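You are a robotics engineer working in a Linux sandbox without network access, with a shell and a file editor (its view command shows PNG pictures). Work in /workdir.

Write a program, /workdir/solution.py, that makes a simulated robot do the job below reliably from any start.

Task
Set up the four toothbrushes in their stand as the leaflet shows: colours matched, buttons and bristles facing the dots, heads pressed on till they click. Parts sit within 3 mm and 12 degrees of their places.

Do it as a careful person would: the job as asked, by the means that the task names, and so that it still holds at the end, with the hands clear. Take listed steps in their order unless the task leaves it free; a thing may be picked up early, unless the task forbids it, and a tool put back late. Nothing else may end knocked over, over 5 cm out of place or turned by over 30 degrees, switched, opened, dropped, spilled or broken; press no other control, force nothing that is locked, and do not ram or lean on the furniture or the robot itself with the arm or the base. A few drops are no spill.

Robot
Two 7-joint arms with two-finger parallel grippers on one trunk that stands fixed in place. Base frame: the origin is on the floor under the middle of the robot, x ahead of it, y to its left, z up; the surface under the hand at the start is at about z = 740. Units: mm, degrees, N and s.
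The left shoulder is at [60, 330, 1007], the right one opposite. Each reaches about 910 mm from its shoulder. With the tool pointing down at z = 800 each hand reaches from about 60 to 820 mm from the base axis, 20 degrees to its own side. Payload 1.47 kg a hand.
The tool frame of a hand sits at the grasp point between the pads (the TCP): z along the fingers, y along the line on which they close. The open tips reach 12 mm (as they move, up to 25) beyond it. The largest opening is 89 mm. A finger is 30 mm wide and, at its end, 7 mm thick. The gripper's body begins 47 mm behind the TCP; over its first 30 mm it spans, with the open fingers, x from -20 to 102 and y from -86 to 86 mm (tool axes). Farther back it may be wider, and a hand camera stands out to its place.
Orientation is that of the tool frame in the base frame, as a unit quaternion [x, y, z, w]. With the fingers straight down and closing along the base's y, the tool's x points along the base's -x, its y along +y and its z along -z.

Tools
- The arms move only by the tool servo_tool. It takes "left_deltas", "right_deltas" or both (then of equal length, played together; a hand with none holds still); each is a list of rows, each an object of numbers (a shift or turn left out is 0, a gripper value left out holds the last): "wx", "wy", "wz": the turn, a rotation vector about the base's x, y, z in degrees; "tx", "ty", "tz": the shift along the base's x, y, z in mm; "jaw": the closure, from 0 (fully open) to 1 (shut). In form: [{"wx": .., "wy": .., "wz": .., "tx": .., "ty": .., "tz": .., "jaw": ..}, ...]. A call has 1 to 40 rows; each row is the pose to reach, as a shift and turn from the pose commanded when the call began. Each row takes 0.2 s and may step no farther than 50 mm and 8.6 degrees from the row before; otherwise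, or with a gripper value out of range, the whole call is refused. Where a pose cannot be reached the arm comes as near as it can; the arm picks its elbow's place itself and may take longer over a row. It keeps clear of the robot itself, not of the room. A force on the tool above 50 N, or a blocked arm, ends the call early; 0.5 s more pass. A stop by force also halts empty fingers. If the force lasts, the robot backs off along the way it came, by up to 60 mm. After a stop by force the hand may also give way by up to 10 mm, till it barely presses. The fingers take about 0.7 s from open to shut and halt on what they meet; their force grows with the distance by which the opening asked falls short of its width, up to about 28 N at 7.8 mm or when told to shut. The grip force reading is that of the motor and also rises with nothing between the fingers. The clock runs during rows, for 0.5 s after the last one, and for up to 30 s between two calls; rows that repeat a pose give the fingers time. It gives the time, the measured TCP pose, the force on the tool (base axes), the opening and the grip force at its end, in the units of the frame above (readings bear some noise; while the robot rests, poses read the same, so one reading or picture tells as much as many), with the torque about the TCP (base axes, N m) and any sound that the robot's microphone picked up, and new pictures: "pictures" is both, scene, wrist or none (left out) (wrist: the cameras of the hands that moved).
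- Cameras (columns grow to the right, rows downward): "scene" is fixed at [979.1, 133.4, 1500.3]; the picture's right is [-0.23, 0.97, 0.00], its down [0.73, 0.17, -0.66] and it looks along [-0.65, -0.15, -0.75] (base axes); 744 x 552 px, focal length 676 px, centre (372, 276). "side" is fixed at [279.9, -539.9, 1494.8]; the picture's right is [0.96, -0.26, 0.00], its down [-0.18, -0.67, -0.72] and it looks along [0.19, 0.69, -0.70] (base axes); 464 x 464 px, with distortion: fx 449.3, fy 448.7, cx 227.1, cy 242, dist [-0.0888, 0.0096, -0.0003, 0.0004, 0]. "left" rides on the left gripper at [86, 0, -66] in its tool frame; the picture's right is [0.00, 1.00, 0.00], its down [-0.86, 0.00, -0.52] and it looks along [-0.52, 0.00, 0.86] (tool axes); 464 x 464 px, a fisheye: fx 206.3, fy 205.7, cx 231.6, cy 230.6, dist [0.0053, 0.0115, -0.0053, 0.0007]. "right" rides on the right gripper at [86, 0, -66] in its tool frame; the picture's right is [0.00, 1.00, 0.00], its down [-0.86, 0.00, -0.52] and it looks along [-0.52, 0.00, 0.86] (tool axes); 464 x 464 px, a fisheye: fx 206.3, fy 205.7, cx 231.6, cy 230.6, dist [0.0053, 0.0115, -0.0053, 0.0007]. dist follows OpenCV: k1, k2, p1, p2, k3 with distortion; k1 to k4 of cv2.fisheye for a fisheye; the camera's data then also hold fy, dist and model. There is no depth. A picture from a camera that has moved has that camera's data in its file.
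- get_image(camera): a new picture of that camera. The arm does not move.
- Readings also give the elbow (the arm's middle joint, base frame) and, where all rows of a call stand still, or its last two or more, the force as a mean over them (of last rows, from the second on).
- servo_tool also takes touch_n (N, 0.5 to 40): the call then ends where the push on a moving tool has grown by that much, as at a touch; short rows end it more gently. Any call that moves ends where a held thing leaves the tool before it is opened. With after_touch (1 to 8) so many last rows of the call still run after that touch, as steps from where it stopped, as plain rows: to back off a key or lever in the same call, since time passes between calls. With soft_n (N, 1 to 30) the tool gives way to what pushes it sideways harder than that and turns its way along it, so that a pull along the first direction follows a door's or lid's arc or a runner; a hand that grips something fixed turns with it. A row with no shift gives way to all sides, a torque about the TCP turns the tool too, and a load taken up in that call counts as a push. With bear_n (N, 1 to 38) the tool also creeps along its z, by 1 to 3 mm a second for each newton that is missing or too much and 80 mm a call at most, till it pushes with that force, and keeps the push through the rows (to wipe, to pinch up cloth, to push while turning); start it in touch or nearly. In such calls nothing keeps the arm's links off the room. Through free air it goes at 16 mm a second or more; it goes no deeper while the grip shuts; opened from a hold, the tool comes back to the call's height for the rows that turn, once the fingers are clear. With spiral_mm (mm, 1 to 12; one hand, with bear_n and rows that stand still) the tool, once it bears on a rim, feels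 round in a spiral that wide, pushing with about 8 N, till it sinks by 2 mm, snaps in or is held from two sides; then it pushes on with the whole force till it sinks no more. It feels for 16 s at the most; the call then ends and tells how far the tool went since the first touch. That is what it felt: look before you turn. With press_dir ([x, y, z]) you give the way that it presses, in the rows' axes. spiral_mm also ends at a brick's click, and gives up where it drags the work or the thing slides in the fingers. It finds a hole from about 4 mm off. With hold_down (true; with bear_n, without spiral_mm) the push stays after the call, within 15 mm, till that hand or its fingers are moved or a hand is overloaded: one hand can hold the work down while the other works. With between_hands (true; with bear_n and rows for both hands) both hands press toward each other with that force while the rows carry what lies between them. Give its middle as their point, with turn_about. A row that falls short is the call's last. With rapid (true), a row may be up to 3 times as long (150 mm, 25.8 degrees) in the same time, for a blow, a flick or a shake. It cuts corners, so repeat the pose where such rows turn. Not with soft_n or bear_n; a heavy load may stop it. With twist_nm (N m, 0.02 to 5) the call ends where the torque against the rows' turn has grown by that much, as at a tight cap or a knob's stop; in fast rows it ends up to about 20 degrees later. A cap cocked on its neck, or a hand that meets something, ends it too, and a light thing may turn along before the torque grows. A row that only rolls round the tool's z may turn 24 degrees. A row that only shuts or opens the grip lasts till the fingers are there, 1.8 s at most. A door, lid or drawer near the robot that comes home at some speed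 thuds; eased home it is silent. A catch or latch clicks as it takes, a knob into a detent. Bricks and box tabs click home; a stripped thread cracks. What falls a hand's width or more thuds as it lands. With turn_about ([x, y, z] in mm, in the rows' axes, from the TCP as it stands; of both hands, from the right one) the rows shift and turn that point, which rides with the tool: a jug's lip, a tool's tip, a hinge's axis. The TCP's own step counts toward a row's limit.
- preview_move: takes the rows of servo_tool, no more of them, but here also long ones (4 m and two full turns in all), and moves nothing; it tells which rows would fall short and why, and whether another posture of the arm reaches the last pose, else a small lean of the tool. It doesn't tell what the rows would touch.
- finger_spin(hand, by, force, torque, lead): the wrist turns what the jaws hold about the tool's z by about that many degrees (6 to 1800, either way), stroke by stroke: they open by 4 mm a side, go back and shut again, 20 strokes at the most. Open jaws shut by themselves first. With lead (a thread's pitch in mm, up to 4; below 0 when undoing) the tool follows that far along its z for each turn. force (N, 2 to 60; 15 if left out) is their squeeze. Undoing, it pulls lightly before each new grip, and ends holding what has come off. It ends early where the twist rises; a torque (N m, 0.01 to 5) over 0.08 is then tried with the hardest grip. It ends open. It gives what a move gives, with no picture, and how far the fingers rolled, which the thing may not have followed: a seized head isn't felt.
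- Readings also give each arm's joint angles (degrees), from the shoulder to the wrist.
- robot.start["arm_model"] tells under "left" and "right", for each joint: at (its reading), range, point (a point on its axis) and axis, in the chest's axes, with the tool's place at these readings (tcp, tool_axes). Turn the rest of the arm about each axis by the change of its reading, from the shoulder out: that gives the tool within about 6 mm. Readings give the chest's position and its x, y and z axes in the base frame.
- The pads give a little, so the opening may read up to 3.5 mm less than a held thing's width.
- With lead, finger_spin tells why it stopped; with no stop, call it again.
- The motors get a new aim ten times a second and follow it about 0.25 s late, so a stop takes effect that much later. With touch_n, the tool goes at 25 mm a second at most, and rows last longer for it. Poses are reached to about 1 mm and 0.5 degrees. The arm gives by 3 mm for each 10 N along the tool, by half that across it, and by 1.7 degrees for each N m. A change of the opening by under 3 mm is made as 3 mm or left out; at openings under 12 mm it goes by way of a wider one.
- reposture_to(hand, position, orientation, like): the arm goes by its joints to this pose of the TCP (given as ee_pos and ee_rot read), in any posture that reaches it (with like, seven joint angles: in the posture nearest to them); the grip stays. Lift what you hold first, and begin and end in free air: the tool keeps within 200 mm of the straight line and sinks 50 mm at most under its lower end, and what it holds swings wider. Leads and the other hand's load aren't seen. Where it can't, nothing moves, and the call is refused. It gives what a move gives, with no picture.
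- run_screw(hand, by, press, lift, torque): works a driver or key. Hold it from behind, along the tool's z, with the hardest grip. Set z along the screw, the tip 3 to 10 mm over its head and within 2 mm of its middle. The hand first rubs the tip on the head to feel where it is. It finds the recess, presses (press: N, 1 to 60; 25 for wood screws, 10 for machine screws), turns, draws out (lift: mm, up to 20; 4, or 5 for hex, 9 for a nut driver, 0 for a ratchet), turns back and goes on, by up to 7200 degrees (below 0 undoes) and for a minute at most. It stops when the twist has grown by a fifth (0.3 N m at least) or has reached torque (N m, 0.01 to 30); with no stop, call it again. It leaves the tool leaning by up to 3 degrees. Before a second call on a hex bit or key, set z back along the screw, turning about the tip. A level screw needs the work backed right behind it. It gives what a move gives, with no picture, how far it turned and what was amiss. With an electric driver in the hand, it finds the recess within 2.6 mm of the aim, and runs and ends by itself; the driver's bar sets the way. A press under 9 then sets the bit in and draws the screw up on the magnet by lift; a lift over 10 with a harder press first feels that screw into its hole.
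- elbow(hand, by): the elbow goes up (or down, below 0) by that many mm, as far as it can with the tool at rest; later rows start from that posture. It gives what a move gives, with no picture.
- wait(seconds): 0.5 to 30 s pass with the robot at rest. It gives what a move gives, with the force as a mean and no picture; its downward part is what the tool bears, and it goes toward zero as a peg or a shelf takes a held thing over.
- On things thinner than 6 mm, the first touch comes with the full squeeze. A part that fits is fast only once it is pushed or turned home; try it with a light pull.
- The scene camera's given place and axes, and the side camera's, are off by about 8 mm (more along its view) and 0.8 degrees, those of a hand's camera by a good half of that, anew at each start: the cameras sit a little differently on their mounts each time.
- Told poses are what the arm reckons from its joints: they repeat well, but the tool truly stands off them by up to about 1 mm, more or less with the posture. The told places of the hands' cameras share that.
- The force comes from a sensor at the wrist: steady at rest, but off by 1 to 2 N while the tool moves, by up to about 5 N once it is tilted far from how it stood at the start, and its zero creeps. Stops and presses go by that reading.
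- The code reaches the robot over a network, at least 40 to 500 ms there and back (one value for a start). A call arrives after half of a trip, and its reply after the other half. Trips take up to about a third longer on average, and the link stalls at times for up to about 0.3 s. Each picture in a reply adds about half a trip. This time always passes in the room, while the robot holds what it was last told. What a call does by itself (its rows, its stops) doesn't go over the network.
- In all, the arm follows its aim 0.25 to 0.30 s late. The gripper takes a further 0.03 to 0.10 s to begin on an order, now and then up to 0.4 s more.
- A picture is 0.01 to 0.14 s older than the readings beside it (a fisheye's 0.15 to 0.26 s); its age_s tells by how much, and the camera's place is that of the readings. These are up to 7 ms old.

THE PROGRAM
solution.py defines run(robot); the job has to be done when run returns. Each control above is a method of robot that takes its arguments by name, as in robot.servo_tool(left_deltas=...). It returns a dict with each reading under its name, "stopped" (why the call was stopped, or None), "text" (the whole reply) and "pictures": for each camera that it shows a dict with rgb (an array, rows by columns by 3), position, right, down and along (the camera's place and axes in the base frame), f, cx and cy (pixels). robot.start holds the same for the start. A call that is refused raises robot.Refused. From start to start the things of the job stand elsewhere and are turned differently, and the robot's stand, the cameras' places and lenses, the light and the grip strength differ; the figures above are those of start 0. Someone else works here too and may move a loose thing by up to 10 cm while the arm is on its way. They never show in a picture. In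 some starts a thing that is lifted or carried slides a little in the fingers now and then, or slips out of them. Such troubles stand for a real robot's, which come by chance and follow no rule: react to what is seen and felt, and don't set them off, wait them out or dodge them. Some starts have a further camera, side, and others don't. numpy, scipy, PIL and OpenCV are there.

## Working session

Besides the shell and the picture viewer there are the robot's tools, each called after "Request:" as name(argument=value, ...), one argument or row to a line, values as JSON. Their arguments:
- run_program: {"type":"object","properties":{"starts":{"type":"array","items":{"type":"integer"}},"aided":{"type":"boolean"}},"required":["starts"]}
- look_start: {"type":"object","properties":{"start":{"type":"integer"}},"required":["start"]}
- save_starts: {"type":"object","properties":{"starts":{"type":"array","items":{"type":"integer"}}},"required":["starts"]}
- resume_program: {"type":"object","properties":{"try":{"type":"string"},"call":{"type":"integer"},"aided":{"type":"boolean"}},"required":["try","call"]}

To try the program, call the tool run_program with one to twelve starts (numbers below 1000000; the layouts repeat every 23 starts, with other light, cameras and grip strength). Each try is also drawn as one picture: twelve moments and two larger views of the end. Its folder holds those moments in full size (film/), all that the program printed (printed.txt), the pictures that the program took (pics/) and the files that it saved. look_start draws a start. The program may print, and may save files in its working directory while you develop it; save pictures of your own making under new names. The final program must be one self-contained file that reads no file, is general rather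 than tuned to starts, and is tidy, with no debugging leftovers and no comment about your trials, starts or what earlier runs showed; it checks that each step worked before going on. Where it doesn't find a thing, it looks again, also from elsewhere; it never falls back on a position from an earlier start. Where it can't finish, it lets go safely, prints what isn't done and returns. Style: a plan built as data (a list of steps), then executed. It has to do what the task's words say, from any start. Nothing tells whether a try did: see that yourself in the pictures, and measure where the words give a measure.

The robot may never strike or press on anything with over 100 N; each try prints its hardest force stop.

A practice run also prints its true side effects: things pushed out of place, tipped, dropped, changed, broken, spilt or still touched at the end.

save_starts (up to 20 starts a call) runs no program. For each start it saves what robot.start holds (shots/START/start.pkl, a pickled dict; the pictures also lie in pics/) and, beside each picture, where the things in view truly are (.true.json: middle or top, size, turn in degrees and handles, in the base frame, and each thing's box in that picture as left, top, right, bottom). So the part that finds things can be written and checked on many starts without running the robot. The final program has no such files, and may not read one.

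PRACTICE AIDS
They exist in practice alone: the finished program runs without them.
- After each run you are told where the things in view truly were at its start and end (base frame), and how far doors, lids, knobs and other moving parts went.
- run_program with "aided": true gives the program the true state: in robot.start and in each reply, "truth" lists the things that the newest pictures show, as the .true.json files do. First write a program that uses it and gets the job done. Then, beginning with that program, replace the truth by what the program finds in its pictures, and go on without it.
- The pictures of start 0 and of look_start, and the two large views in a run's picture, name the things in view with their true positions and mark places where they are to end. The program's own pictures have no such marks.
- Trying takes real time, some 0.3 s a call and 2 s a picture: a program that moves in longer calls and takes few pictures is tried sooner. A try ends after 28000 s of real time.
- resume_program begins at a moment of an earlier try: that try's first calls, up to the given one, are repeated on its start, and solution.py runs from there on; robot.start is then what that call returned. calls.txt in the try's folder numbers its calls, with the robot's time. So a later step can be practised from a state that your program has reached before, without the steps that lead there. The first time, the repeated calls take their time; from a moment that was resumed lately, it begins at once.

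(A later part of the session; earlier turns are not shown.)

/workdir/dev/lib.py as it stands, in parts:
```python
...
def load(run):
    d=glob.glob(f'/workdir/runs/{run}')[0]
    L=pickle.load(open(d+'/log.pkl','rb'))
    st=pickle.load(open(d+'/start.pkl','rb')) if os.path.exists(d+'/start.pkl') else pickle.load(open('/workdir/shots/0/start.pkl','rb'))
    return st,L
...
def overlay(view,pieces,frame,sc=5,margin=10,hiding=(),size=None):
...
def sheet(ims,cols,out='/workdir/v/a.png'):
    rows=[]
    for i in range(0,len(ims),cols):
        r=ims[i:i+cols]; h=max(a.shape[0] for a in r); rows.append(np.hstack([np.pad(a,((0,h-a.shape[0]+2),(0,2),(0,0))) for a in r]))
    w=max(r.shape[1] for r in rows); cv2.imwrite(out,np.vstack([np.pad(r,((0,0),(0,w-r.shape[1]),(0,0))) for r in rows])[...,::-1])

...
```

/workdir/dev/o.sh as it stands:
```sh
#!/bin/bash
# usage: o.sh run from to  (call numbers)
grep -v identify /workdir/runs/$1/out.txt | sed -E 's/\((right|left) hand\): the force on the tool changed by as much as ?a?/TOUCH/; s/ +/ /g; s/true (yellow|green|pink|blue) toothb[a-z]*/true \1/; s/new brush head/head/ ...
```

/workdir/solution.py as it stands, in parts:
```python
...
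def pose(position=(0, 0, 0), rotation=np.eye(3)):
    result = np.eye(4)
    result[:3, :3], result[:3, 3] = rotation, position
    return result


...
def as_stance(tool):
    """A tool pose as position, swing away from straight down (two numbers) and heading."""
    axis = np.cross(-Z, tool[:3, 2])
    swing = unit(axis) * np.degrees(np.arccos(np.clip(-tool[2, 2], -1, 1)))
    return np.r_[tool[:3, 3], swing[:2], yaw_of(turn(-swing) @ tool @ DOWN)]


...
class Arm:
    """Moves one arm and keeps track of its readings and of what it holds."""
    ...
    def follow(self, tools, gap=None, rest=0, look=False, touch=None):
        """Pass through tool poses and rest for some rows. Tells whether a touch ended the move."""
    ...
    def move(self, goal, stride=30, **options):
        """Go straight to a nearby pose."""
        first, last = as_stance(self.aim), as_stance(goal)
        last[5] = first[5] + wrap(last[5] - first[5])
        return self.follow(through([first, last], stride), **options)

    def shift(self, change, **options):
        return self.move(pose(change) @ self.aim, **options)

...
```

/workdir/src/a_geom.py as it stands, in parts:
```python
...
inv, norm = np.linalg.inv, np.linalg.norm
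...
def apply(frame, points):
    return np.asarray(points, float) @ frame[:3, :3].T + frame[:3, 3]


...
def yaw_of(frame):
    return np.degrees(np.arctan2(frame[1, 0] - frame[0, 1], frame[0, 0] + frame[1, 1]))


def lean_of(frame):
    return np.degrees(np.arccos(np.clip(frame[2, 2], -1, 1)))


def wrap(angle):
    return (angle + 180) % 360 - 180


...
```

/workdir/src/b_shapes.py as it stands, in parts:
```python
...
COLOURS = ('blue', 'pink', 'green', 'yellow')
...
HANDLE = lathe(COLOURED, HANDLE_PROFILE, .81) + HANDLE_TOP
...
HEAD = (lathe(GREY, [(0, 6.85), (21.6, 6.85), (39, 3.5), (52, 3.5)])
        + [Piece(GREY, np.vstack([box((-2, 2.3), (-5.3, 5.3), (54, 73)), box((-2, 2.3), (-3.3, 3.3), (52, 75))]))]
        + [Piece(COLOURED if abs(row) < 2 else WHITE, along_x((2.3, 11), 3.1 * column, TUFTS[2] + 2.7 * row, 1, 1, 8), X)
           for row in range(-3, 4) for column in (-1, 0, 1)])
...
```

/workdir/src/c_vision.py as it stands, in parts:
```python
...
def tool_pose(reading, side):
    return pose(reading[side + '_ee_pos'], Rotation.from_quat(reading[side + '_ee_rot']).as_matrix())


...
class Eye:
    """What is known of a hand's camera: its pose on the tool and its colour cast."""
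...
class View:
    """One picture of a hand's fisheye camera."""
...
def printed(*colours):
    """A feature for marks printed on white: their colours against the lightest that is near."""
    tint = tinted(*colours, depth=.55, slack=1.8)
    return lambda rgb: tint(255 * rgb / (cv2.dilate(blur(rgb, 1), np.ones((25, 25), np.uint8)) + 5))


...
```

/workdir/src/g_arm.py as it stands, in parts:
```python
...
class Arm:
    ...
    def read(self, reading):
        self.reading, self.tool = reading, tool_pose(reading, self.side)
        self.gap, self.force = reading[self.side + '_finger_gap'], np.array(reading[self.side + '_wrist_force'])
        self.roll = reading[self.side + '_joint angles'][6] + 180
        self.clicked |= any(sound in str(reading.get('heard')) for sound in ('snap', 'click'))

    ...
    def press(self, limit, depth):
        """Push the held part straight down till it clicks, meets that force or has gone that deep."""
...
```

```bash
cd /workdir && cat > /tmp/a.py <<'EOF'
exec(open('dev/lib.py').read())
st,L=load('010_start1')
print(L[193][1]['text'])
st,L=load('010_start0')
for i in range(186,214):
    w,o=L[i]
    s='left'
    tr=[t for t in o.get('truth',[]) if ('head' in t['name'] and t['centre'][2]>800) or t['name'].startswith('blue tooth')]
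    print(i+1,w,o[s+'_ee_pos'],o[s+'_wrist_force'],o[s+'_moment'],o[s+'_finger_gap'],o[s+'_gripper_force'],o.get('heard'),[(t['centre'],t['yaw'],t['tilt'],t['foot_top_z']) for t in tr])
EOF
python3 /tmp/a.py; ls runs/010_start0 runs/010_start0/film
```

```text
t: 501.5
left_ee_pos: [399.5, 430.0, 1059.7]
left_ee_rot: [-0.573, 0.82, 0.0, -0.002]
left_wrist_force: [0.1, 0.2, 0.2]
left_moment: [-0.04, 0.01, 0.01]
left_finger_gap: 37.6
left_gripper_force: 0.1
left_joint angles: [13.7, -26.9, -23.9, 124.9, -10.6, 80.4, -116.1]
left_elbow: [-22.0, 372.0, 1290.0]
right_ee_pos: [665.2, -34.3, 958.4]
right_ee_rot: [0.37, 0.918, -0.049, 0.136]
right_wrist_force: [0.4, 0.0, 0.9]
right_moment: [0.02, 0.06, 0.0]
right_finger_gap: 29.2
right_gripper_force: 0.0
right_joint angles: [175.7, -67.7, -91.5, 61.8, -86.2, 101.7, -80.3]
right_elbow: [335.1, -298.0, 1116.9]
right hand out of reach, approached as far as the arm can: row 3 (row 3: joint 1 at its end (1 is at the shoulder); short by 8.0 mm and 0.0 degrees)
right joints allow a turn about the tool's z of: [250.0, -90.0]
chest position: [-0.0, -0.1, 1006.9]
chest axes: [[1.0, 0.0, 0.0], [0.0, 1.0, 0.0], [0.0, 0.0, 1.0]]
187 let_go/give [527.5, -47.7, 950.8] [0.3, 0.2, 0.1] [-0.03, 0.03, -0.01] 27.8 0.0 None [([535.0, 109.0, 828.0], -100.0, 0, [762.0, 894.0])]
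188 travel/take [390.6, -146.3, 866.4] [0.0, 0.5, 0.0] [-0.07, 0.0, 0.0] 34.4 0.0 None [([535.0, 109.0, 828.0], -100.0, 0, [762.0, 894.0])]
189 take/run [390.5, -147.9, 858.4] [0.2, 0.4, -0.2] [-0.05, 0.03, 0.0] 34.4 0.1 None [([535.0, 109.0, 828.0], -100.0, 0, [762.0, 894.0])]
190 take/run [390.1, -148.7, 786.6] [0.1, 0.3, 0.1] [-0.05, 0.01, 0.0] 34.4 0.1 None [([535.0, 109.0, 828.0], -100.0, 0, [762.0, 894.0])]
191 take [391.8, -148.1, 785.7] [0.1, 0.1, -0.2] [-0.01, 0.01, 0.0] 34.4 0.1 None [([535.0, 109.0, 828.0], -100.0, 0, [762.0, 894.0])]
192 take/run [391.8, -147.8, 786.5] [0.1, 0.5, 0.0] [-0.07, 0.01, 0.0] 13.7 28.5 None [([535.0, 109.0, 828.0], -100.0, 0, [762.0, 894.0])]
193 take [391.4, -147.3, 816.6] [0.1, 0.3, -0.1] [-0.04, 0.01, -0.01] 13.7 27.3 None [([535.0, 109.0, 828.0], -100.0, 0, [762.0, 894.0]), ([390.0, -147.0, 820.0], -81.0, 3, [782.0, 858.0])]
194 travel/line_up [534.3, 108.0, 959.1] [0.4, 0.7, -0.3] [-0.11, 0.06, -0.01] 13.7 27.7 None [([535.0, 109.0, 828.0], -100.0, 0, [762.0, 894.0]), ([533.0, 109.0, 963.0], -98.0, 3, [925.0, 1001.0])]
195 line_up/give [533.5, 108.6, 936.7] [0.2, 0.6, -0.2] [-0.08, 0.03, 0.0] 13.7 27.6 None [([535.0, 109.0, 828.0], -100.0, 0, [762.0, 894.0]), ([532.0, 109.0, 940.0], -98.0, 1, [903.0, 978.0])]
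196 home_in/feel_in [534.3, 107.6, 932.0] [0.1, 0.2, -0.3] [-0.04, 0.01, 0.0] 13.7 27.8 None [([535.0, 109.0, 828.0], -100.0, 0, [762.0, 894.0]), ([533.0, 108.0, 936.0], -98.0, 1, [898.0, 973.0])]
197 home_in/feel_in [534.4, 108.5, 928.5] [0.1, 0.4, 0.0] [-0.05, 0.01, -0.01] 13.7 27.6 None [([535.0, 109.0, 828.0], -100.0, 0, [762.0, 894.0]), ([533.0, 109.0, 932.0], -98.0, 1, [894.0, 970.0])]
198 home_in/feel_in [535.0, 108.2, 921.5] [0.0, 0.2, -0.4] [-0.03, -0.01, 0.0] 13.7 28.3 None [([536.0, 109.0, 828.0], -100.0, 0, [762.0, 894.0]), ([534.0, 109.0, 925.0], -98.0, 1, [887.0, 963.0])]
199 press/give [535.1, 108.2, 921.7] [-0.3, 0.4, 4.9] [-0.04, 0.02, -0.01] 13.7 27.5 None [([536.0, 109.0, 828.0], -100.0, 0, [762.0, 894.0]), ([534.0, 109.0, 925.0], -98.0, 1, [888.0, 963.0])]
200 press/give [536.0, 107.3, 920.8] [-0.9, 0.8, 8.7] [-0.07, 0.01, 0.0] 13.7 28.0 None [([536.0, 109.0, 828.0], -100.0, 1, [762.0, 894.0]), ([535.0, 108.0, 924.0], -98.0, 1, [887.0, 962.0])]
201 press/give [534.5, 108.6, 914.8] [-0.3, 0.3, 6.1] [-0.15, 0.02, -0.01] 13.7 28.1 None [([535.0, 109.0, 828.0], -99.0, 0, [762.0, 894.0]), ([533.0, 109.0, 918.0], -98.0, 1, [881.0, 956.0])]
202 press/give [535.3, 108.0, 914.5] [-0.5, 0.9, 10.8] [-0.12, 0.06, -0.01] 13.7 27.6 None [([536.0, 109.0, 828.0], -99.0, 1, [762.0, 894.0]), ([534.0, 109.0, 918.0], -98.0, 1, [880.0, 956.0])]
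203 press/give [535.8, 107.7, 914.0] [-1.7, 1.0, 15.9] [-0.07, 0.1, 0.0] 13.7 27.9 None [([536.0, 109.0, 828.0], -99.0, 1, [762.0, 894.0]), ([535.0, 108.0, 917.0], -98.0, 1, [880.0, 955.0])]
204 press/give [535.8, 107.7, 913.6] [-1.7, 1.1, 19.8] [-0.08, 0.17, 0.0] 13.7 28.4 None [([536.0, 109.0, 828.0], -99.0, 1, [762.0, 894.0]), ([535.0, 108.0, 917.0], -98.0, 1, [879.0, 955.0])]
205 press/give [535.3, 108.3, 912.1] [-2.3, 1.3, 24.5] [0.04, 0.25, 0.02] 13.7 27.9 None [([536.0, 109.0, 828.0], -99.0, 1, [762.0, 894.0]), ([534.0, 110.0, 916.0], -100.0, 2, [878.0, 954.0])]
206 press/give [534.3, 108.7, 907.6] [-1.7, 1.4, 23.6] [0.04, 0.24, 0.0] 13.3 27.9 None [([536.0, 109.0, 828.0], -100.0, 0, [762.0, 894.0]), ([532.0, 111.0, 916.0], -110.0, 3, [878.0, 954.0])]
207 press/give [535.3, 108.5, 907.7] [-3.4, 1.8, 28.9] [0.09, 0.32, -0.01] 13.3 28.2 None [([536.0, 109.0, 828.0], -100.0, 0, [762.0, 894.0]), ([533.0, 110.0, 916.0], -110.0, 2, [878.0, 954.0])]
208 press/give [535.6, 107.9, 906.7] [-4.0, 2.6, 33.8] [0.11, 0.45, -0.01] 13.3 28.0 None [([536.0, 109.0, 828.0], -100.0, 0, [762.0, 894.0]), ([534.0, 110.0, 916.0], -110.0, 2, [878.0, 954.0])]
209 press/give [535.6, 107.8, 906.6] [-4.5, 3.1, 39.0] [0.15, 0.54, -0.03] 13.3 27.9 None [([536.0, 108.0, 828.0], -100.0, 0, [762.0, 894.0]), ([534.0, 110.0, 916.0], -110.0, 3, [878.0, 954.0])]
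210 press/give [534.7, 108.6, 908.2] [0.0, 0.7, -1.0] [-0.04, 0.08, -0.01] 13.3 28.4 None [([536.0, 109.0, 829.0], -100.0, 0, [763.0, 896.0]), ([533.0, 110.0, 917.0], -110.0, 1, [880.0, 955.0])]
211 let_go/give [535.1, 108.4, 908.7] [0.2, 0.4, -0.1] [-0.06, 0.03, -0.01] 29.2 0.1 None [([536.0, 109.0, 828.0], -100.0, 0, [762.0, 894.0]), ([534.0, 110.0, 916.0], -110.0, 1, [878.0, 954.0])]
212 let_go/give [535.0, 108.0, 988.5] [-0.2, 0.6, -0.1] [-0.09, -0.03, -0.01] 29.2 0.0 None [([536.0, 109.0, 828.0], -100.0, 0, [762.0, 894.0]), ([534.0, 110.0, 916.0], -110.0, 1, [878.0, 954.0])]
213 recover/run [535.0, 107.9, 988.6] [-0.1, 0.5, -0.1] [-0.07, -0.02, -0.01] 35.9 0.0 None [([536.0, 109.0, 828.0], -100.0, 0, [762.0, 894.0]), ([534.0, 110.0, 916.0], -110.0, 1, [878.0, 954.0])]
214 recover [535.0, 108.5, 1048.4] [0.1, 0.4, -0.4] [-0.06, 0.01, -0.01] 35.9 0.0 None [([536.0, 109.0, 828.0], -100.0, 0, [762.0, 894.0]), ([534.0, 110.0, 916.0], -110.0, 1, [878.0, 954.0])]
runs/010_start0:
calls.txt
film
film.png
fits.pkl
log.pkl
out.txt
pics
printed.txt
solution.py
start.pkl

runs/010_start0/film:
00_0s.png
01_19s.png
02_86s.png
03_102s.png
04_131s.png
05_158s.png
06_199s.png
07_233s.png
08_295s.png
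09_351s.png
10_439s.png
11_492s.png
```

```bash
cd /workdir && cat > dev/press.py <<'EOF'
exec(open('dev/lib.py').read())
for run in sys.argv[1:]:
    st,L=load(run); D=pickle.load(open(glob.glob(f'runs/{run}')[0]+'/fits.pkl','rb'))
    for tap in D['taps']:
        if tap[0]!='He': continue
        _,n,i0,seat,grip,s=tap
        print(run,s,'seat',seat[:3,3],'tilt %.0f'%(180-lean_of(grip)))
        base=[]
        for i in range(i0-1,len(L)):
            w,o=L[i]
            if w.startswith('let_go'): break
            T=tool_pose(o,s); F=np.array(o[s+'_wrist_force']); M=np.array(o[s+'_moment'])
            if w.startswith(('home_in','line_up','feel')) and not o['stopped']: base.append(np.r_[F,M]); continue
            b=np.mean(base[-2:],0); F=F-b[:3]; M=M-b[3:]
            H=T@grip; p=apply(H,Z*10); Ms=M+np.cross((T[:3,3]-p)/1000,F)
            tr=[t for t in o.get('truth',[]) if norm(np.array(t['centre'][:2])-seat[:2,3])<15 and 'ring' not in t['name'] and 'stand' not in t['name'] and 'board' not in t['name']]
            print('  ',i+1,'held',(H-seat)[:3,3],'lean',H[:2,2]*57.3,'F',F,'Msock',Ms*1000//1,o.get('heard') or '',[(t['yaw'],t['tilt'],t['foot_top_z'][0]) for t in tr])
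EOF
python3 dev/press.py 010_start19 010_start1 010_start0 | sed -E 's/ +/ /g'
```

```text
010_start19 right seat [ 691.82 -198.67 874.31] tilt 1
 216 held [-0.13 0.01 13.83] lean [-0.01 0.17] F [ 0.15 -0.2 0.1 ] Msock [34. 33. -1.] [(-91.0, 0, 762.0), (-76.0, 3, 887.0)]
 217 held [ 1.02 -0.17 13.23] lean [-0.27 0.13] F [ 0.15 -0.2 4.6 ] Msock [-12. 25. -11.] [(-91.0, 0, 762.0), (-76.0, 2, 886.0)]
 218 held [-0.18 -0.17 9.23] lean [-0.27 0.13] F [0.55 0. 3.8 ] Msock [ 3. 25. -11.] [(-91.0, 1, 762.0), (-76.0, 2, 882.0)]
 219 held [0.98 0.26 7.63] lean [-0.52 0.1 ] F [ 0.55 -0.4 6.4 ] Msock [24. 47. -1.] [(-91.0, 0, 762.0), (-76.0, 2, 881.0)]
 220 held [0.93 0.28 6.64] lean [-0.78 0.06] F [ 0.55 -0.2 9.6 ] Msock [ 42. -20. -1.] [(-91.0, 0, 762.0), (-76.0, 2, 880.0)]
 221 held [0.48 0.1 5.64] lean [-1.03 0.03] F [ 0.65 -0.2 12.7 ] Msock [ 4. -24. 9.] [(-91.0, 0, 762.0), (-76.0, 1, 879.0)]
 222 held [0.48 0.1 1.84] lean [-1.03 0.03] F [ 0.95 -0.3 13. ] Msock [67. 23. -1.] snap [(-91.0, 0, 762.0), (-76.0, 1, 875.0)]
 223 held [ 1.08 -0.13 1.73] lean [-0.36 0.07] F [ 1.75 0.4 -1.5 ] Msock [ 19. -149. -2.] [(-91.0, 0, 762.0), (-76.0, 2, 875.0)]
010_start19 right seat [ 691.66 -146.17 874.09] tilt 6
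 236 held [ 0.69 0.17 13.38] lean [-0.05 -0.19] F [ 0.5 0.15 -0.65] Msock [-28. 91. 10.] [(-85.0, 0, 762.0), (-79.0, 2, 887.0)]
 237 held [ 1.33 0.01 13.29] lean [-0.29 -0.25] F [-0.1 0.15 3.65] Msock [-85. 21. 9.] [(-85.0, 1, 762.0), (-79.0, 2, 887.0)]
 238 held [ 1.88 0.25 12.6 ] lean [-0.54 -0.32] F [-0.6 -0.65 7.25] Msock [18. 24. 9.] [(-85.0, 1, 762.0), (-79.0, 2, 886.0)]
 239 held [ 0.49 -0.05 7.09] lean [-0.38 -0.33] F [ 0.1 -0.35 5.85] Msock [13. 39. 10.] [(-85.0, 0, 762.0), (-80.0, 2, 881.0)]
 240 held [1.23 0.39 6.3 ] lean [-0.78 -0.39] F [-0.4 -0.35 9.05] Msock [-23. 32. -1.] [(-85.0, 1, 762.0), (-80.0, 2, 880.0)]
 241 held [1.78 0.43 5.21] lean [-0.87 -0.47] F [-1.4 -0.95 13.45] Msock [ 4. 84. 8.] [(-85.0, 1, 762.0), (-80.0, 2, 879.0)]
 242 held [1.73 0.47 4.72] lean [-1.12 -0.54] F [-0.9 -0.65 16.75] Msock [-30. 53. -1.] [(-85.0, 1, 762.0), (-80.0, 2, 879.0)]
 243 held [2.14 0.77 4.23] lean [-1.29 -0.69] F [-1.2 -0.95 20.35] Msock [-21. 102. 19.] [(-85.0, 1, 762.0), (-80.0, 2, 878.0)]
 244 held [ 0.49 0.13 -0.58] lean [-1.04 -0.62] F [-1.6 -0.85 19.75] Msock [ 19. 159. 8.] snap [(-85.0, 1, 762.0), (-80.0, 1, 874.0)]
 245 held [-0.51 0.07 -0.12] lean [-0.05 -0.19] F [ 0.2 0.15 -0.65] Msock [-38. 34. 10.] [(-85.0, 1, 762.0), (-80.0, 1, 874.0)]
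010_start19 right seat [690.94 -94.3 873.8 ] tilt 6
 258 held [ 0.71 -0.67 14.42] lean [0.15 0.17] F [ 0. -0.35 -0.1 ] Msock [58. -1. -5.] [(-89.0, 0, 762.0), (-76.0, 2, 887.0)]
 259 held [ 0.66 -0.42 14.62] lean [-0.11 0.1 ] F [ 0. -0.05 4.6 ] Msock [ 3. 15. 5.] [(-89.0, 0, 762.0), (-76.0, 2, 887.0)]
 260 held [ 1.6 -0.08 13.83] lean [-0.35 0.03] F [-0.5 -0.45 7.4 ] Msock [58. 7. -6.] [(-89.0, 0, 762.0), (-76.0, 2, 886.0)]
 261 held [ 0.76 -0.63 7.93] lean [-0.28 -0.05] F [0. 0.15 5.7 ] Msock [46. 27. -6.] [(-89.0, 0, 762.0), (-76.0, 2, 881.0)]
 262 held [ 1.46 -0.54 7.64] lean [-0.45 -0.2 ] F [-0.5 0.15 9.6 ] Msock [69. 10. -7.] [(-89.0, 0, 762.0), (-76.0, 2, 880.0)]
 263 held [ 2. -0.3 7.05] lean [-0.69 -0.27] F [-0.9 0.15 13.3 ] Msock [63. 47. -7.] [(-89.0, 1, 762.0), (-76.0, 2, 880.0)]
 264 held [ 1.75 -0.46 6.36] lean [-0.94 -0.35] F [-1.2 -0.05 16.7 ] Msock [81. -4. -8.] [(-89.0, 1, 762.0), (-76.0, 1, 879.0)]
 265 held [ 1.7 -0.32 5.67] lean [-1.18 -0.42] F [-1.5 -0.55 20.7 ] Msock [95. 27. -7.] [(-89.0, 1, 762.0), (-76.0, 1, 878.0)]
 266 held [ 0.45 -0.45 -0.35] lean [-0.78 -0.35] F [-0.9 -0.65 18.5 ] Msock [ 82. 225. 4.] snap [(-89.0, 0, 762.0), (-77.0, 1, 874.0)]
 267 held [-0.94 -0.62 0.42] lean [0.05 0.1 ] F [ 0. -0.25 -0.3 ] Msock [36. 9. 5.] [(-89.0, 1, 762.0), (-77.0, 1, 874.0)]
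010_start19 right seat [692.02 -43.76 873.19] tilt 16
 280 held [-0.08 0.28 15.66] lean [0.32 0.12] F [-0.15 -0.15 0.15] Msock [ 39. -23. 16.] [(-87.0, 0, 762.0), (-89.0, 1, 887.0)]
 281 held [ 0.22 0.29 15.8 ] lean [-0.04 0.11] F [-0.55 0.45 4.55] Msock [ -6. -21. 4.] [(-87.0, 0, 762.0), (-89.0, 1, 888.0)]
 282 held [ 0.83 0.91 14.91] lean [-0.21 -0.06] F [-1.05 0.25 7.65] Msock [ 1. 20. -13.] [(-88.0, 1, 762.0), (-89.0, 1, 887.0)]
 283 held [-0.19 0.54 8.91] lean [-0.18 0.05] F [-0.25 0.35 4.85] Msock [ 17. -12. 3.] [(-88.0, 0, 762.0), (-89.0, 1, 881.0)]
 284 held [0.41 0.55 8.42] lean [-0.35 -0.14] F [-0.45 0.35 8.45] Msock [32. 10. 4.] [(-88.0, 1, 762.0), (-89.0, 1, 880.0)]
 285 held [1.4 0.59 8.24] lean [-0.51 -0.23] F [-1.65 0.25 12.65] Msock [32. 43. 0.] [(-88.0, 1, 762.0), (-89.0, 1, 880.0)]
 286 held [1.29 0.55 7.4 ] lean [-1. -0.3] F [-1.15 0.25 15.65] Msock [34. 10. 7.] [(-88.0, 1, 762.0), (-89.0, 0, 879.0)]
 287 held [1.03 1.28 6.72] lean [-1.26 -0.36] F [-1.25 0.15 20.05] Msock [-6. 42. -1.] [(-88.0, 1, 762.0), (-89.0, 0, 879.0)]
 288 held [1.28 0.6 5.96] lean [-1.52 -0.41] F [-1.25 0.25 23.15] Msock [ 5. 8. -2.] [(-88.0, 1, 762.0), (-88.0, 1, 878.0)]
 289 held [ 0.39 0.44 -0.24] lean [-1.59 -0.55] F [-0.65 0.45 21.35] Msock [-88. 38. 14.] snap [(-88.0, 0, 762.0), (-86.0, 0, 874.0)]
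 290 held [-0.53 0.05 1.08] lean [ 0.01 -0.07] F [ 0.15 0.25 -0.85] Msock [ -5. -63. 2.] [(-87.0, 0, 763.0), (-86.0, 1, 875.0)]
010_start1 right seat [758.43 -90.92 871.21] tilt 16
 135 held [ 0.1 0.5 14.94] lean [-0.1 -0.25] F [ 0.05 -0.05 0.5 ] Msock [-21. -1. -10.] [(149.0, 0, 762.0), (151.0, 0, 888.0)]
 136 held [ 0.44 0.25 14.96] lean [-0.17 -0.48] F [0.05 0.05 3.4 ] Msock [-42. 46. -1.] [(149.0, 0, 762.0), (151.0, 1, 888.0)]
 137 held [ 0.34 0.98 13.9 ] lean [-0.51 -0.55] F [-0.25 -0.75 7.1 ] Msock [ 47. -19. 13.] [(149.0, 0, 762.0), (151.0, 1, 887.0)]
 138 held [ 0.67 0.71 13.13] lean [-0.73 -0.57] F [-0.65 -0.35 10.6 ] Msock [ 16. -7. -10.] [(149.0, 0, 762.0), (151.0, 1, 886.0)]
 139 held [0.21 0.8 7.51] lean [-0.62 -0.55] F [-0.35 -0.25 9.4 ] Msock [-62. -17. -20.] [(149.0, 0, 762.0), (151.0, 1, 880.0)]
 140 held [1.15 1.32 7.04] lean [-0.86 -0.61] F [-0.95 -0.65 13.4 ] Msock [-55. 44. -9.] [(149.0, 1, 762.0), (151.0, 1, 880.0)]
 141 held [0.97 0.51 6.37] lean [-1.06 -0.76] F [-1.05 -0.45 16. ] Msock [-19. 19. -1.] [(149.0, 0, 762.0), (151.0, 1, 879.0)]
 142 held [0.91 0.53 5.9 ] lean [-1.28 -0.8 ] F [-0.65 -0.65 19.9 ] Msock [-56. 84. 2.] [(149.0, 0, 762.0), (151.0, 1, 879.0)]
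 143 held [0.97 0.94 5.41] lean [-1.4 -0.82] F [-1.25 -1.45 24.2 ] Msock [-10. 18. 5.] [(149.0, 0, 762.0), (152.0, 1, 878.0)]
 144 held [ 1.12 1.07 -0.06] lean [-1.64 -0.86] F [ 0.15 -1.45 23. ] Msock [-67. 27. 9.] snap [(150.0, 0, 762.0), (152.0, 1, 874.0)]
 145 held [ 0.56 -0.09 0.25] lean [-0.21 -0.25] F [ 1.45 0.05 -1. ] Msock [-29. -66. -7.] [(150.0, 0, 762.0), (152.0, 2, 874.0)]
010_start1 right seat [713.61 -65.26 872.45] tilt 16
 159 held [ 0.05 0.51 14.7 ] lean [ 0.01 -0.17] F [-0.05 -0.05 0. ] Msock [ 1. -22. -10.] [(153.0, 0, 762.0), (139.0, 0, 887.0)]
 160 held [-0.02 0.78 14.72] lean [-0.22 -0.28] F [-0.05 -0.05 4.4 ] Msock [-58. -4. -30.] [(153.0, 0, 762.0), (139.0, 0, 888.0)]
 161 held [ 0.42 0.24 13.65] lean [-0.46 -0.39] F [-0.35 0.25 7.7 ] Msock [-45. 11. -22.] [(153.0, 0, 762.0), (139.0, 0, 887.0)]
 162 held [0.75 1.08 7.94] lean [-0.35 -0.28] F [-0.65 -0.45 6. ] Msock [ 11. -27. 13.] [(153.0, 0, 762.0), (139.0, 0, 881.0)]
 163 held [0.18 0.74 7.36] lean [-0.57 -0.39] F [-0.25 -0.15 9.5 ] Msock [ -5. -25. -9.] [(153.0, 0, 762.0), (139.0, 0, 880.0)]
 164 held [0.51 1.1 6.39] lean [-0.8 -0.51] F [-0.55 -0.35 13.8 ] Msock [-40. -32. -18.] [(153.0, 0, 762.0), (139.0, 1, 879.0)]
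 165 held [0.98 0.97 6. ] lean [-0.92 -0.62] F [-1.05 -0.15 17.5 ] Msock [-55. 2. -19.] [(153.0, 0, 762.0), (139.0, 1, 879.0)]
 166 held [0.72 1.63 5.53] lean [-1.16 -0.73] F [-0.85 -0.85 20.8 ] Msock [ 0. 10. -5.] [(153.0, 1, 762.0), (139.0, 1, 878.0)]
 167 held [ 0.92 0.73 -0.37] lean [-1.16 -0.73] F [-0.45 -0.25 19.5 ] Msock [-104. -60. -9.] snap [(153.0, 0, 762.0), (137.0, 0, 874.0)]
 168 held [0.31 0.21 0.11] lean [-0.1 -0.17] F [ 0.35 0.75 -1.2 ] Msock [-38. -90. -35.] [(153.0, 0, 762.0), (137.0, 1, 874.0)]
010_start1 right seat [669.68 -37.96 871.72] tilt 16
 183 held [-0.26 0.53 15.12] lean [-0.78 0.01] F [-0.6 0.1 -0.5] Msock [-35. -81. 17.] [(152.0, 0, 762.0), (148.0, 1, 887.0)]
 184 held [ 0.08 0.84 15.14] lean [-1.06 -0.02] F [-0.9 -0.4 4. ] Msock [-23. -45. 21.] [(152.0, 1, 762.0), (148.0, 1, 887.0)]
 185 held [ 0.87 0.77 14.35] lean [-1.2 -0.08] F [-1. -0.5 8.5] Msock [ 0. 6. 12.] [(152.0, 1, 762.0), (148.0, 1, 886.0)]
 186 held [-0.33 0.77 8.65] lean [-1.2 -0.07] F [ 0. -0.5 6.5] Msock [-39. 28. 17.] [(152.0, 0, 762.0), (148.0, 1, 881.0)]
 187 held [-0.41 0.63 7.94] lean [-1.25 -0.19] F [-0.5 -0.4 9.9] Msock [-56. -6. 19.] [(152.0, 0, 762.0), (148.0, 1, 880.0)]
 188 held [-0.15 1.01 7.15] lean [-1.35 -0.14] F [-0.8 -1.3 15.7] Msock [ 0. 128. 5.] [(152.0, 1, 762.0), (148.0, 2, 879.0)]
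 189 held [-0.16 0.95 6.56] lean [-1.5 -0.21] F [-2. -1.2 19.8] Msock [-44. 114. 20.] [(152.0, 1, 762.0), (148.0, 2, 879.0)]
 190 held [0.62 0.59 5.87] lean [-1.65 -0.27] F [-2.5 -1.2 23.1] Msock [-79. 111. 22.] [(152.0, 1, 762.0), (148.0, 1, 878.0)]
 191 held [0.03 0.29 0.14] lean [-1.47 -0.45] F [-1.4 -1. 21.3] Msock [-94. 135. 6.] snap [(152.0, 0, 762.0), (146.0, 1, 874.0)]
 192 held [0. 0.11 0.6 ] lean [-0.72 -0.14] F [-0.1 -0.3 -1. ] Msock [ 22. -13. 26.] [(152.0, 0, 762.0), (146.0, 1, 874.0)]
010_start0 left seat [535.77 109.15 872.1 ] tilt 3
 198 held [ 0.65 -0.09 14.95] lean [0.02 0.07] F [-0.1 -0.1 -0.25] Msock [ 17. -23. 5.] [(-100.0, 0, 762.0), (-98.0, 1, 887.0)]
 199 held [ 0.89 -0.16 15.16] lean [-0.21 0.19] F [-0.4 0.1 5.05] Msock [-2. 7. -6.] [(-100.0, 0, 762.0), (-98.0, 1, 888.0)]
 200 held [ 1.96 -1.19 14.26] lean [-0.5 0.4] F [-1. 0.5 8.85] Msock [-44. -10. 3.] [(-100.0, 1, 762.0), (-98.0, 1, 887.0)]
 201 held [0.33 0.18 8.26] lean [-0.27 0.28] F [-0.4 -0. 6.25] Msock [-110. 9. -6.] [(-99.0, 0, 762.0), (-98.0, 1, 881.0)]
 202 held [ 1.26 -0.49 7.96] lean [-0.5 0.4] F [-0.6 0.6 10.95] Msock [-98. 53. -7.] [(-99.0, 1, 762.0), (-98.0, 1, 880.0)]
 203 held [ 1.9 -0.86 7.47] lean [-0.72 0.53] F [-1.8 0.7 16.05] Msock [-54. 73. 2.] [(-99.0, 1, 762.0), (-98.0, 1, 880.0)]
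 204 held [ 2.03 -0.94 7.07] lean [-0.95 0.65] F [-1.8 0.8 19.95] Msock [-68. 152. 2.] [(-99.0, 1, 762.0), (-98.0, 1, 879.0)]
 205 held [ 1.59 -0.3 5.58] lean [-1.04 0.58] F [-2.4 1. 24.65] Msock [ 44. 227. 21.] [(-99.0, 1, 762.0), (-100.0, 2, 878.0)]
 206 held [0.5 0.12 1.07] lean [-0.88 0.55] F [-1.8 1.1 23.75] Msock [ 42. 229. 1.] [(-100.0, 0, 762.0), (-110.0, 3, 878.0)]
 207 held [ 1.55 -0.04 1.18] lean [-0.98 0.49] F [-3.5 1.5 29.05] Msock [ 78. 278. -11.] [(-100.0, 0, 762.0), (-110.0, 2, 878.0)]
 208 held [ 1.89 -0.7 0.18] lean [-1.04 0.58] F [-4.1 2.3 33.95] Msock [ 76. 403. -13.] [(-100.0, 0, 762.0), (-110.0, 2, 878.0)]
 209 held [ 1.99 -0.82 0.08] lean [-1.2 0.61] F [-4.6 2.8 39.15] Msock [101. 493. -34.] [(-100.0, 0, 762.0), (-110.0, 3, 878.0)]
 210 held [0.35 0.31 1.65] lean [0.02 0.07] F [-0.1 0.4 -0.85] Msock [-5. 66. -6.] [(-100.0, 0, 763.0), (-110.0, 1, 880.0)]
```

```bash
cd /workdir
cat > /tmp/a.py <<'EOF'
exec(open('dev/lib.py').read())
st,L=load('010_start1')
print({k:v for k,v in st['arm_model']['right'].items()})
for run in ('010_start1','010_start19','010_start0'):
    st,L=load(run); print(run)
    last={}
    for i,(w,o) in enumerate(L):
        for s in ('left','right'):
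            j=np.array(o[s+'_joint angles'])
            if s not in last or abs(j-last[s])[:6].max()>45:
                print(' ',i+1,s[0],w[:14],j.round().astype(int),np.round(o[s+'_ee_pos']).astype(int),np.round(o[s+'_elbow']).astype(int)); last[s]=j
EOF
python3 /tmp/a.py | sed -E 's/ +/ /g'
```

```text
{'at': [77.15, -37.74, -43.2, 120.49, -24.78, 89.07, -139.01], 'range': [[-175.0, 175.0], [-116.0, 118.0], [-175.0, 175.0], [-3.0, 181.0], [-175.0, 175.0], [-95.0, 178.0], [-175.0, 175.0]], 'point': [[60.0, -330.0, 0.0], [60.0, -330.0, 0.0], [20.1, -504.9, 231.7], [61.9, -483.3, 255.1], [342.5, -282.4, 319.7], [342.5, -282.4, 319.7], [399.9, -232.6, 222.7]], 'axis': [[0.0, 0.0, 1.0], [-0.975, 0.2224, 0.0], [-0.1361, -0.5968, 0.7908], [-0.5904, 0.6899, 0.419], [0.7546, 0.656, -0.0168], [-0.656, 0.7547, -0.0001], [-0.0003, -0.0004, -1.0]], 'slides': [False, False, False, False, False, False, False], 'tcp': [399.8, -232.7, 72.9], 'tool_axes': [[-1.0, -0.0001, 0.0003], [-0.0001, 1.0, -0.0004], [-0.0003, -0.0004, -1.0]]}
010_start1
 1 l travel/use [ 52 -18 -14 115 -4 83 -141] [ 376 109 1091] [ 42 373 1301]
 1 r travel/use [ 48 -40 -46 123 -27 87 -99] [ 400 -430 1060] [ -20 -474 1255]
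 2 l travel/look_at [ 42 31 -16 61 8 89 -144] [ 583 10 1058] [ 215 212 1232]
 8 l travel/use [ 23 -29 -31 125 -14 82 -112] [ 399 430 1060] [ -25 396 1285]
 9 r travel/look_at [ 78 19 -51 99 16 70 -151] [506 -26 977] [ 126 -213 1273]
 19 r travel/line_up [ 58 67 -74 60 49 67 34] [750 -86 932] [ 249 -122 1106]
 26 r travel/use [ 122 30 -148 125 16 82 -142] [ 400 -430 1060] [ 27 -223 1283]
 27 l travel/take [ 33 37 -21 79 -12 59 77] [713 199 925] [ 251 228 1212]
 65 l travel/use [ 13 -24 -19 125 -7 78 -97] [ 420 390 1049] [ -6 362 1296]
 67 r travel/take [ 166 -53 -135 74 -54 70 -80] [ 721 -216 843] [ 317 -354 1155]
 195 r travel/take [161 -83 -86 85 -76 92 -71] [564 -1 838] [ 352 -376 1045]
 209 r travel/use [ 90 -85 -48 122 -59 121 -67] [ 400 -431 1033] [ 97 -619 1069]
010_start19
 1 l travel/use [-62 -18 27 117 8 78 142] [ 405 534 1060] [ 61 280 1301]
 1 r travel/use [ 48 -40 -46 124 -28 88 -99] [ 400 -430 1060] [ -20 -475 1254]
 3 l travel/look_at [ -5 26 46 75 -19 87 -100] [ 567 58 1059] [ 225 306 1254]
 10 l travel/use [ -52 -28 28 125 13 81 -139] [ 400 430 1060] [ 19 239 1288]
 11 r travel/look_at [ 83 10 -58 108 10 66 -146] [498 -84 978] [ 113 -256 1290]
 14 r travel/look_at [ 45 51 -56 61 40 86 -100] [ 688 -149 957] [ 265 -188 1169]
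 15 r travel/look_at [ 67 16 -63 108 16 65 -160] [ 563 -244 957] [ 144 -251 1281]
 44 r travel/take [ 50 51 -45 61 50 77 -82] [658 28 928] [ 249 -160 1162]
 207 r travel/take [ 61 26 -42 107 21 55 -45] [ 559 -112 867] [ 170 -202 1252]
 225 r let_go/give [ 31 42 -35 58 21 86 -66] [ 692 -198 991] [ 271 -237 1195]
 226 r travel/take [ 40 20 -29 111 21 55 -114] [ 561 -180 868] [ 185 -257 1267]
 247 r let_go/give [ 32 38 -29 65 23 78 -79] [ 690 -148 989] [ 257 -236 1209]
 248 r travel/take [ 34 16 -37 118 22 51 -101] [ 562 -311 868] [ 177 -289 1277]
 254 r travel/line_up [ 35 43 -30 62 28 78 -70] [690 -97 962] [ 266 -217 1190]
 270 r travel/take [ 50 13 -36 123 -11 41 -101] [ 556 -236 867] [ 153 -265 1282]
 276 r travel/line_up [ 44 41 -23 66 2 66 -123] [682 -38 959] [ 239 -188 1197]
 293 r travel/use [ 32 -32 -37 124 -19 83 -108] [ 400 -431 1061] [ -26 -422 1277]
010_start0
 1 l travel/use [ 62 -28 -24 122 -11 85 -138] [ 360 154 1086] [ 32 425 1288]
 1 r travel/use [ 20 -28 -28 125 -13 81 -113] [ 400 -430 1060] [ -25 -387 1287]
 2 l travel/look_at [ 49 33 -29 60 15 90 -148] [ 583 10 1058] [ 209 198 1228]
 3 l travel/look_at [ 69 -14 -22 129 -6 64 -132] [341 41 978] [ 70 359 1303]
 12 r travel/look_at [ 42 33 -10 74 5 74 -85] [572 32 958] [ 216 -201 1226]
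 13 r travel/look_at [ 42 -14 -11 134 -3 61 -144] [ 397 -132 958] [ 49 -353 1304]
 14 r travel/take [56 29 -3 84 2 67 32] [416 163 926] [ 166 -175 1238]
 38 r travel/use [ 30 -32 -36 124 -18 82 -109] [ 400 -431 1060] [ -26 -417 1278]
 129 l travel/take [ 50 49 -6 68 8 56 -18] [ 542 -184 846] [ 228 139 1161]
 204 l press/give [ 34 11 -9 113 1 52 -86] [536 108 914] [ 155 277 1284]
```

```bash
cd /workdir && mkdir -p exp && cat > exp/top.py <<'EOF'

def run(robot):
    side='left'
    a=Arm.__new__(Arm); a.robot=robot; a.side=side; a.load=None; a.clicked=False; a.read(robot.start); a.aim=a.tool
    def say(tag):
        o=a.reading
        tr=[t for t in o.get('truth',[]) if norm(np.array(t['centre'][:2])-a.tool[:2,3])<20 and ('head' in t['name'] or 'handle' in t['name'])]
        print(tag,as_stance(a.tool).round(1),a.force,o[side+'_moment'],a.gap,o.get('heard') or '',[(t['centre'][:2],t['yaw'],t['tilt'],t['foot_top_z'][0]) for t in tr])
    say('start')
    a.shift(Z*2); a.aim=a.tool; a.follow([a.aim],gap=30,rest=1); say('open')
    a.shift(Z*76,stride=20); a.follow([a.aim],gap=0,rest=2); say('above')
    goal=pose((534.8,108.8,0))@pose(Z*(955+25))@pose(rotation=a.aim[:3,:3])
    a.move(pose(Z*6)@goal); a.move(pose(-Z*5)@goal,stride=3,touch=3); say('touch')
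    start=a.tool; drift=np.zeros(3)
    for k in range(14):
        error=(start-a.tool)[:3,3]*(1,1,0); drift=.7*drift+.4*error
        a.shift(error*.8+drift-Z*3,stride=2); say('press')
        if a.clicked or a.force[2]>42: break
    a.move(pose(Z*25)@a.tool,stride=8,look=True); say('end')
EOF
python3 - <<'EOF'
import glob
t='\n\n'.join(open(f).read() for f in sorted(glob.glob('/workdir/src/[a-g]_*.py'))+['/workdir/exp/top.py'])
open('/workdir/solution.py','w').write(t)
EOF
sed -n 196,204p runs/010_start0/calls.txt | cut -c1-150
```

```text
196 409.8 s servo_tool
197 410.6 s servo_tool
198 412.2 s servo_tool
199 413.2 s servo_tool
200 414.5 s servo_tool
201 415.7 s servo_tool
202 416.9 s servo_tool
203 418.2 s servo_tool
204 419.4 s servo_tool
```

Request:
resume_program(
  try="010_start0",
  call=203,
  aided=true,
)

```text
start 0: the program ran to its end; ended at 437 s after 16 calls; force stops 0; side effects: none; picture: runs/011_start0/film.png
truly, at the start (base frame, mm): toothbrush stand middle [525.0, 32.0, 770.0], turned -93.0 degrees; blue toothbrush handle middle [417.0, 162.0, 818.0], turned -68.0 degrees; blue marker ring middle [544.0, -189.0, 764.0], turned -93.0 degrees; pink toothbrush handle middle [576.0, 240.0, 818.0], turned -123.0 degrees; pink marker ring middle [479.0, -186.0, 764.0], turned -93.0 degrees; green toothbrush handle middle [508.0, 188.0, 818.0], turned -93.0 degrees; green marker ring middle [547.0, -130.0, 764.0], turned -93.0 degrees; yellow toothbrush handle middle [446.0, 246.0, 818.0], turned -43.0 degrees; yellow marker ring middle [482.0, -126.0, 764.0], turned -93.0 degrees; new brush head middle [399.0, 48.0, 789.0], turned -93.0 degrees; new brush head middle [396.0, -18.0, 789.0], turned -58.0 degrees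; new brush head middle [393.0, -81.0, 789.0], turned -118.0 degrees; new brush head middle [389.0, -147.0, 789.0], turned -78.0 degrees; grey work board middle [480.0, 24.0, 753.0], turned -93.0 degrees
truly, at the end (base frame, mm): toothbrush stand middle [525.0, 32.0, 770.0], turned -93.0 degrees; blue toothbrush handle middle [535.0, 109.0, 828.0], turned -99.0 degrees; blue marker ring middle [536.0, 109.0, 870.0], turned 47.0 degrees; pink toothbrush handle middle [532.0, 57.0, 828.0], turned -94.0 degrees; pink marker ring middle [532.0, 57.0, 870.0], turned 64.0 degrees; green toothbrush handle middle [530.0, 6.0, 828.0], turned 83.0 degrees; green marker ring middle [530.0, 6.0, 870.0], turned 15.0 degrees; yellow toothbrush handle middle [527.0, -47.0, 828.0], turned -96.0 degrees; yellow marker ring middle [528.0, -47.0, 870.0], turned 60.0 degrees; new brush head middle [399.0, 48.0, 789.0], turned -93.0 degrees; new brush head middle [396.0, -18.0, 789.0], turned -58.0 degrees; new brush head middle [393.0, -81.0, 789.0], turned -118.0 degrees; new brush head middle [533.0, 109.0, 911.0], turned -97.0 degrees; grey work board middle [480.0, 24.0, 753.0], turned -93.0 degrees; toothbrush leaflet middle [763.0, -25.0, 873.0], turned -90.0 degrees
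 [-0.07, 0.1, 0.0] 13.7  [([536.0, 109.0], -99.0, 1, 762.0), ([535.0, 108.0], -98.0, 1, 880.0)]
open [ 5.355e+02  1.082e+02  9.139e+02 -5.000e-01 -3.100e+00  7.000e+01] [ 0.4  0.7 -0.2] [-0.11, 0.05, -0.01] 29.6  [([535.0, 109.0], -99.0, 0, 762.0), ([533.0, 109.0], -98.0, 1, 880.0)]
above [ 5.332e+02  1.098e+02  9.804e+02 -2.000e-01 -2.500e+00  7.000e+01] [ 0.1  0.1 -0.2] [-0.01, 0.01, -0.01] 0.0  [([535.0, 109.0], -99.0, 0, 762.0), ([533.0, 109.0], -98.0, 1, 880.0)]
touch [ 5.326e+02  1.100e+02  9.792e+02 -3.000e-01 -3.000e+00  7.000e+01] [0.2 0.3 0.3] [-0.05, 0.03, -0.01] 0.0  [([535.0, 109.0], -99.0, 0, 762.0), ([532.0, 109.0], -98.0, 1, 880.0)]
press [532.4 109.8 979.2   0.   -3.1  70. ] [0.2 0.4 4.3] [-0.08, -0.01, -0.01] 0.0  [([535.0, 109.0], -99.0, 0, 762.0), ([532.0, 109.0], -98.0, 1, 880.0)]
press [ 5.332e+02  1.093e+02  9.790e+02 -1.000e-01 -3.300e+00  7.000e+01] [0.1 0.8 8.1] [-0.06, 0.06, -0.01] 0.0  [([535.0, 109.0], -99.0, 0, 762.0), ([533.0, 109.0], -98.0, 1, 880.0)]
press [ 5.329e+02  1.098e+02  9.790e+02 -2.000e-01 -3.500e+00  7.000e+01] [ 0.2  0.9 11.8] [-0.12, 0.05, -0.02] 0.0  [([535.0, 109.0], -99.0, 0, 762.0), ([533.0, 109.0], -98.0, 1, 880.0)]
press [ 5.337e+02  1.101e+02  9.790e+02 -4.000e-01 -3.400e+00  6.990e+01] [-0.2  0.7 15.8] [-0.04, 0.03, -0.01] 0.0  [([535.0, 109.0], -99.0, 0, 762.0), ([533.0, 109.0], -98.0, 0, 880.0)]
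press [ 5.328e+02  1.100e+02  9.788e+02 -5.000e-01 -3.500e+00  7.000e+01] [-0.1  0.6 19.4] [-0.03, 0.01, -0.01] 0.0  [([535.0, 109.0], -99.0, 0, 762.0), ([533.0, 109.0], -98.0, 1, 879.0)]
press [ 5.323e+02  1.102e+02  9.783e+02 -6.000e-01 -3.800e+00  7.000e+01] [-0.2  0.7 21.7] [-0.04, -0.01, 0.0] 0.0  [([535.0, 109.0], -99.0, 0, 762.0), ([532.0, 109.0], -98.0, 1, 879.0)]
press [ 5.328e+02  1.098e+02  9.780e+02 -6.000e-01 -3.900e+00  7.000e+01] [-0.2  0.9 25.3] [-0.02, 0.01, -0.01] 0.0  [([535.0, 109.0], -99.0, 0, 762.0), ([533.0, 109.0], -98.0, 1, 879.0)]
press [ 5.337e+02  1.093e+02  9.776e+02 -8.000e-01 -4.100e+00  7.000e+01] [-0.3  1.  27.7] [-0.05, 0.0, -0.01] 0.0  [([535.0, 109.0], -99.0, 0, 762.0), ([533.0, 108.0], -98.0, 0, 878.0)]
press [ 5.315e+02  1.101e+02  9.729e+02 -7.000e-01 -4.000e+00  7.000e+01] [ 0.   1.  26.3] [-0.09, -0.02, -0.01] 0.0 snap [([535.0, 109.0], -99.0, 0, 762.0), ([532.0, 109.0], -98.0, 1, 873.0)]
end [ 5.311e+02  1.109e+02  9.975e+02 -5.000e-01 -3.700e+00  7.000e+01] [0.1 0.5 0. ] [-0.06, 0.02, -0.01] 0.0  [([535.0, 109.0], -99.0, 0, 762.0), ([533.0, 109.0], -97.0, 1, 874.0)]
```

```bash
cd /workdir
cat >> dev/lib.py <<'EOF'

class Run:
    """a traced run: views by log index, fits"""
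    def __init__(s,run):
        s.dir=glob.glob(f'/workdir/runs/{run}')[0]; s.name=os.path.basename(s.dir); s.st,s.L=load(run); s.D=pickle.load(open(s.dir+'/fits.pkl','rb')); s.fits=s.D['fits']
        s.eyes={}
        for side,(m,g) in s.D['eyes'].items():
            e=Eye(s.st,side); e.mount=m; e.gain=g; s.eyes[side]=e
    def view(s,i,side=None):
        o=s.L[i][1]; side=side or list(o['pictures'])[0]; return View(o,s.eyes[side])
    def inputs(s,f):
        views=[s.view(i,side) for i,side in zip(f['views'],f['side'])]
        hid={id(v):[np.float64(b) for b in h] for v,h in zip(views,f['hiding'])}
        return views,(lambda v:hid.get(id(v),[]))
    def truth(s,f,i=None):
        n=f['name']; word='stand' if 'STAND' in n else f"{f['colour']} toothbrush" if 'HANDLE' in n else f"{f['colour']} marker" if 'RING' in n else 'head'
        T=[t for t in s.L[f['call']-1 if i is None else i][1].get('truth',[]) if word in t['name']]
        p=apply(f['fit'][0],Z*(66 if 'HANDLE' in n else 37 if 'HEAD' in n else 0))
        return min(T,key=lambda t:norm(np.array(t['centre'])-p)) if T else None
def feat(f):
    n=f['name']; return printed(*COLOURS) if 'STAND' in n else (Handle if 'HANDLE' in n else Ring if 'RING' in n else Head)(f['colour']).feature
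def label(I,text):
    I=I.copy(); cv2.putText(I,text,(2,12),0,.42,(0,0,0),3); cv2.putText(I,text,(2,12),0,.42,(255,255,0),1); return I
EOF
cat > /tmp/a.py <<'EOF'
exec(open('dev/lib.py').read())
ims=[]
for run in ('010_start19','010_start0'):
    R=Run(run)
    for f in R.fits:
        if f['who']=='measure_grip' and f['name']=='HANDLE' and R.L[f['call']-1][0].startswith('travel'):
            views,hid=R.inputs(f)
            ims.append(label(overlay(views[0],HANDLE,f['guess'],sc=4,size=330),f"{run[4:]} {f['call']}"))
sheet(ims,4)
EOF
python3 /tmp/a.py
```

```text
(no output)
```

View /workdir/v/a.png

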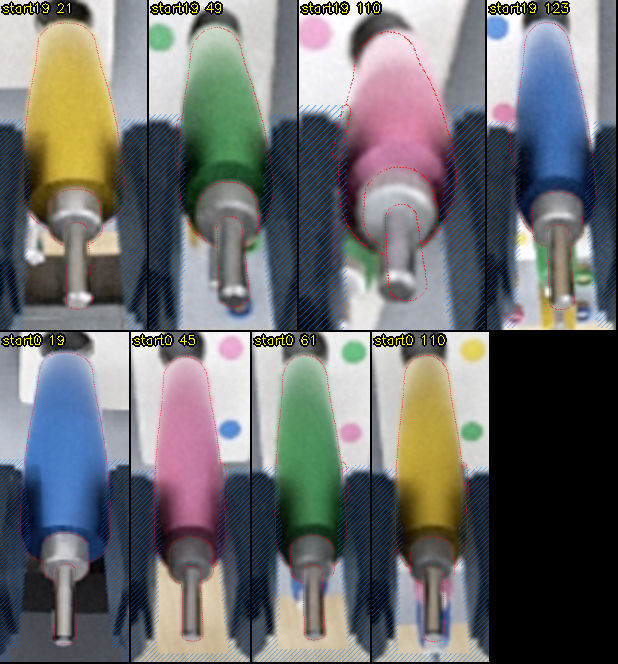

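```bash
cd /workdir && cat > /tmp/a.py <<'EOF'
exec(open('dev/lib.py').read())
ims=[];ims2=[]
for run in ('010_start19','010_start0','010_start1'):
    R=Run(run)
    for f in R.fits:
        if f['who']=='measure_grip' and f['name']=='HEAD' and R.L[f['call']-1][0].startswith('travel') and len(ims)<8:
            views,hid=R.inputs(f); t=R.truth(f)
            ims.append(label(overlay(views[0],HEAD,f['guess'],sc=4,size=330),f"{run[9:]} {f['call']} t{t['tilt']}"))
            ims2.append(label(overlay(views[0],HEAD,f['fit'][0],sc=4,size=330),f"dyaw {wrap(yaw_of(f['fit'][0])-t['yaw']+90):.0f}"))
sheet(ims+ims2,8)
EOF
python3 /tmp/a.py
```

```text
(no output)
```

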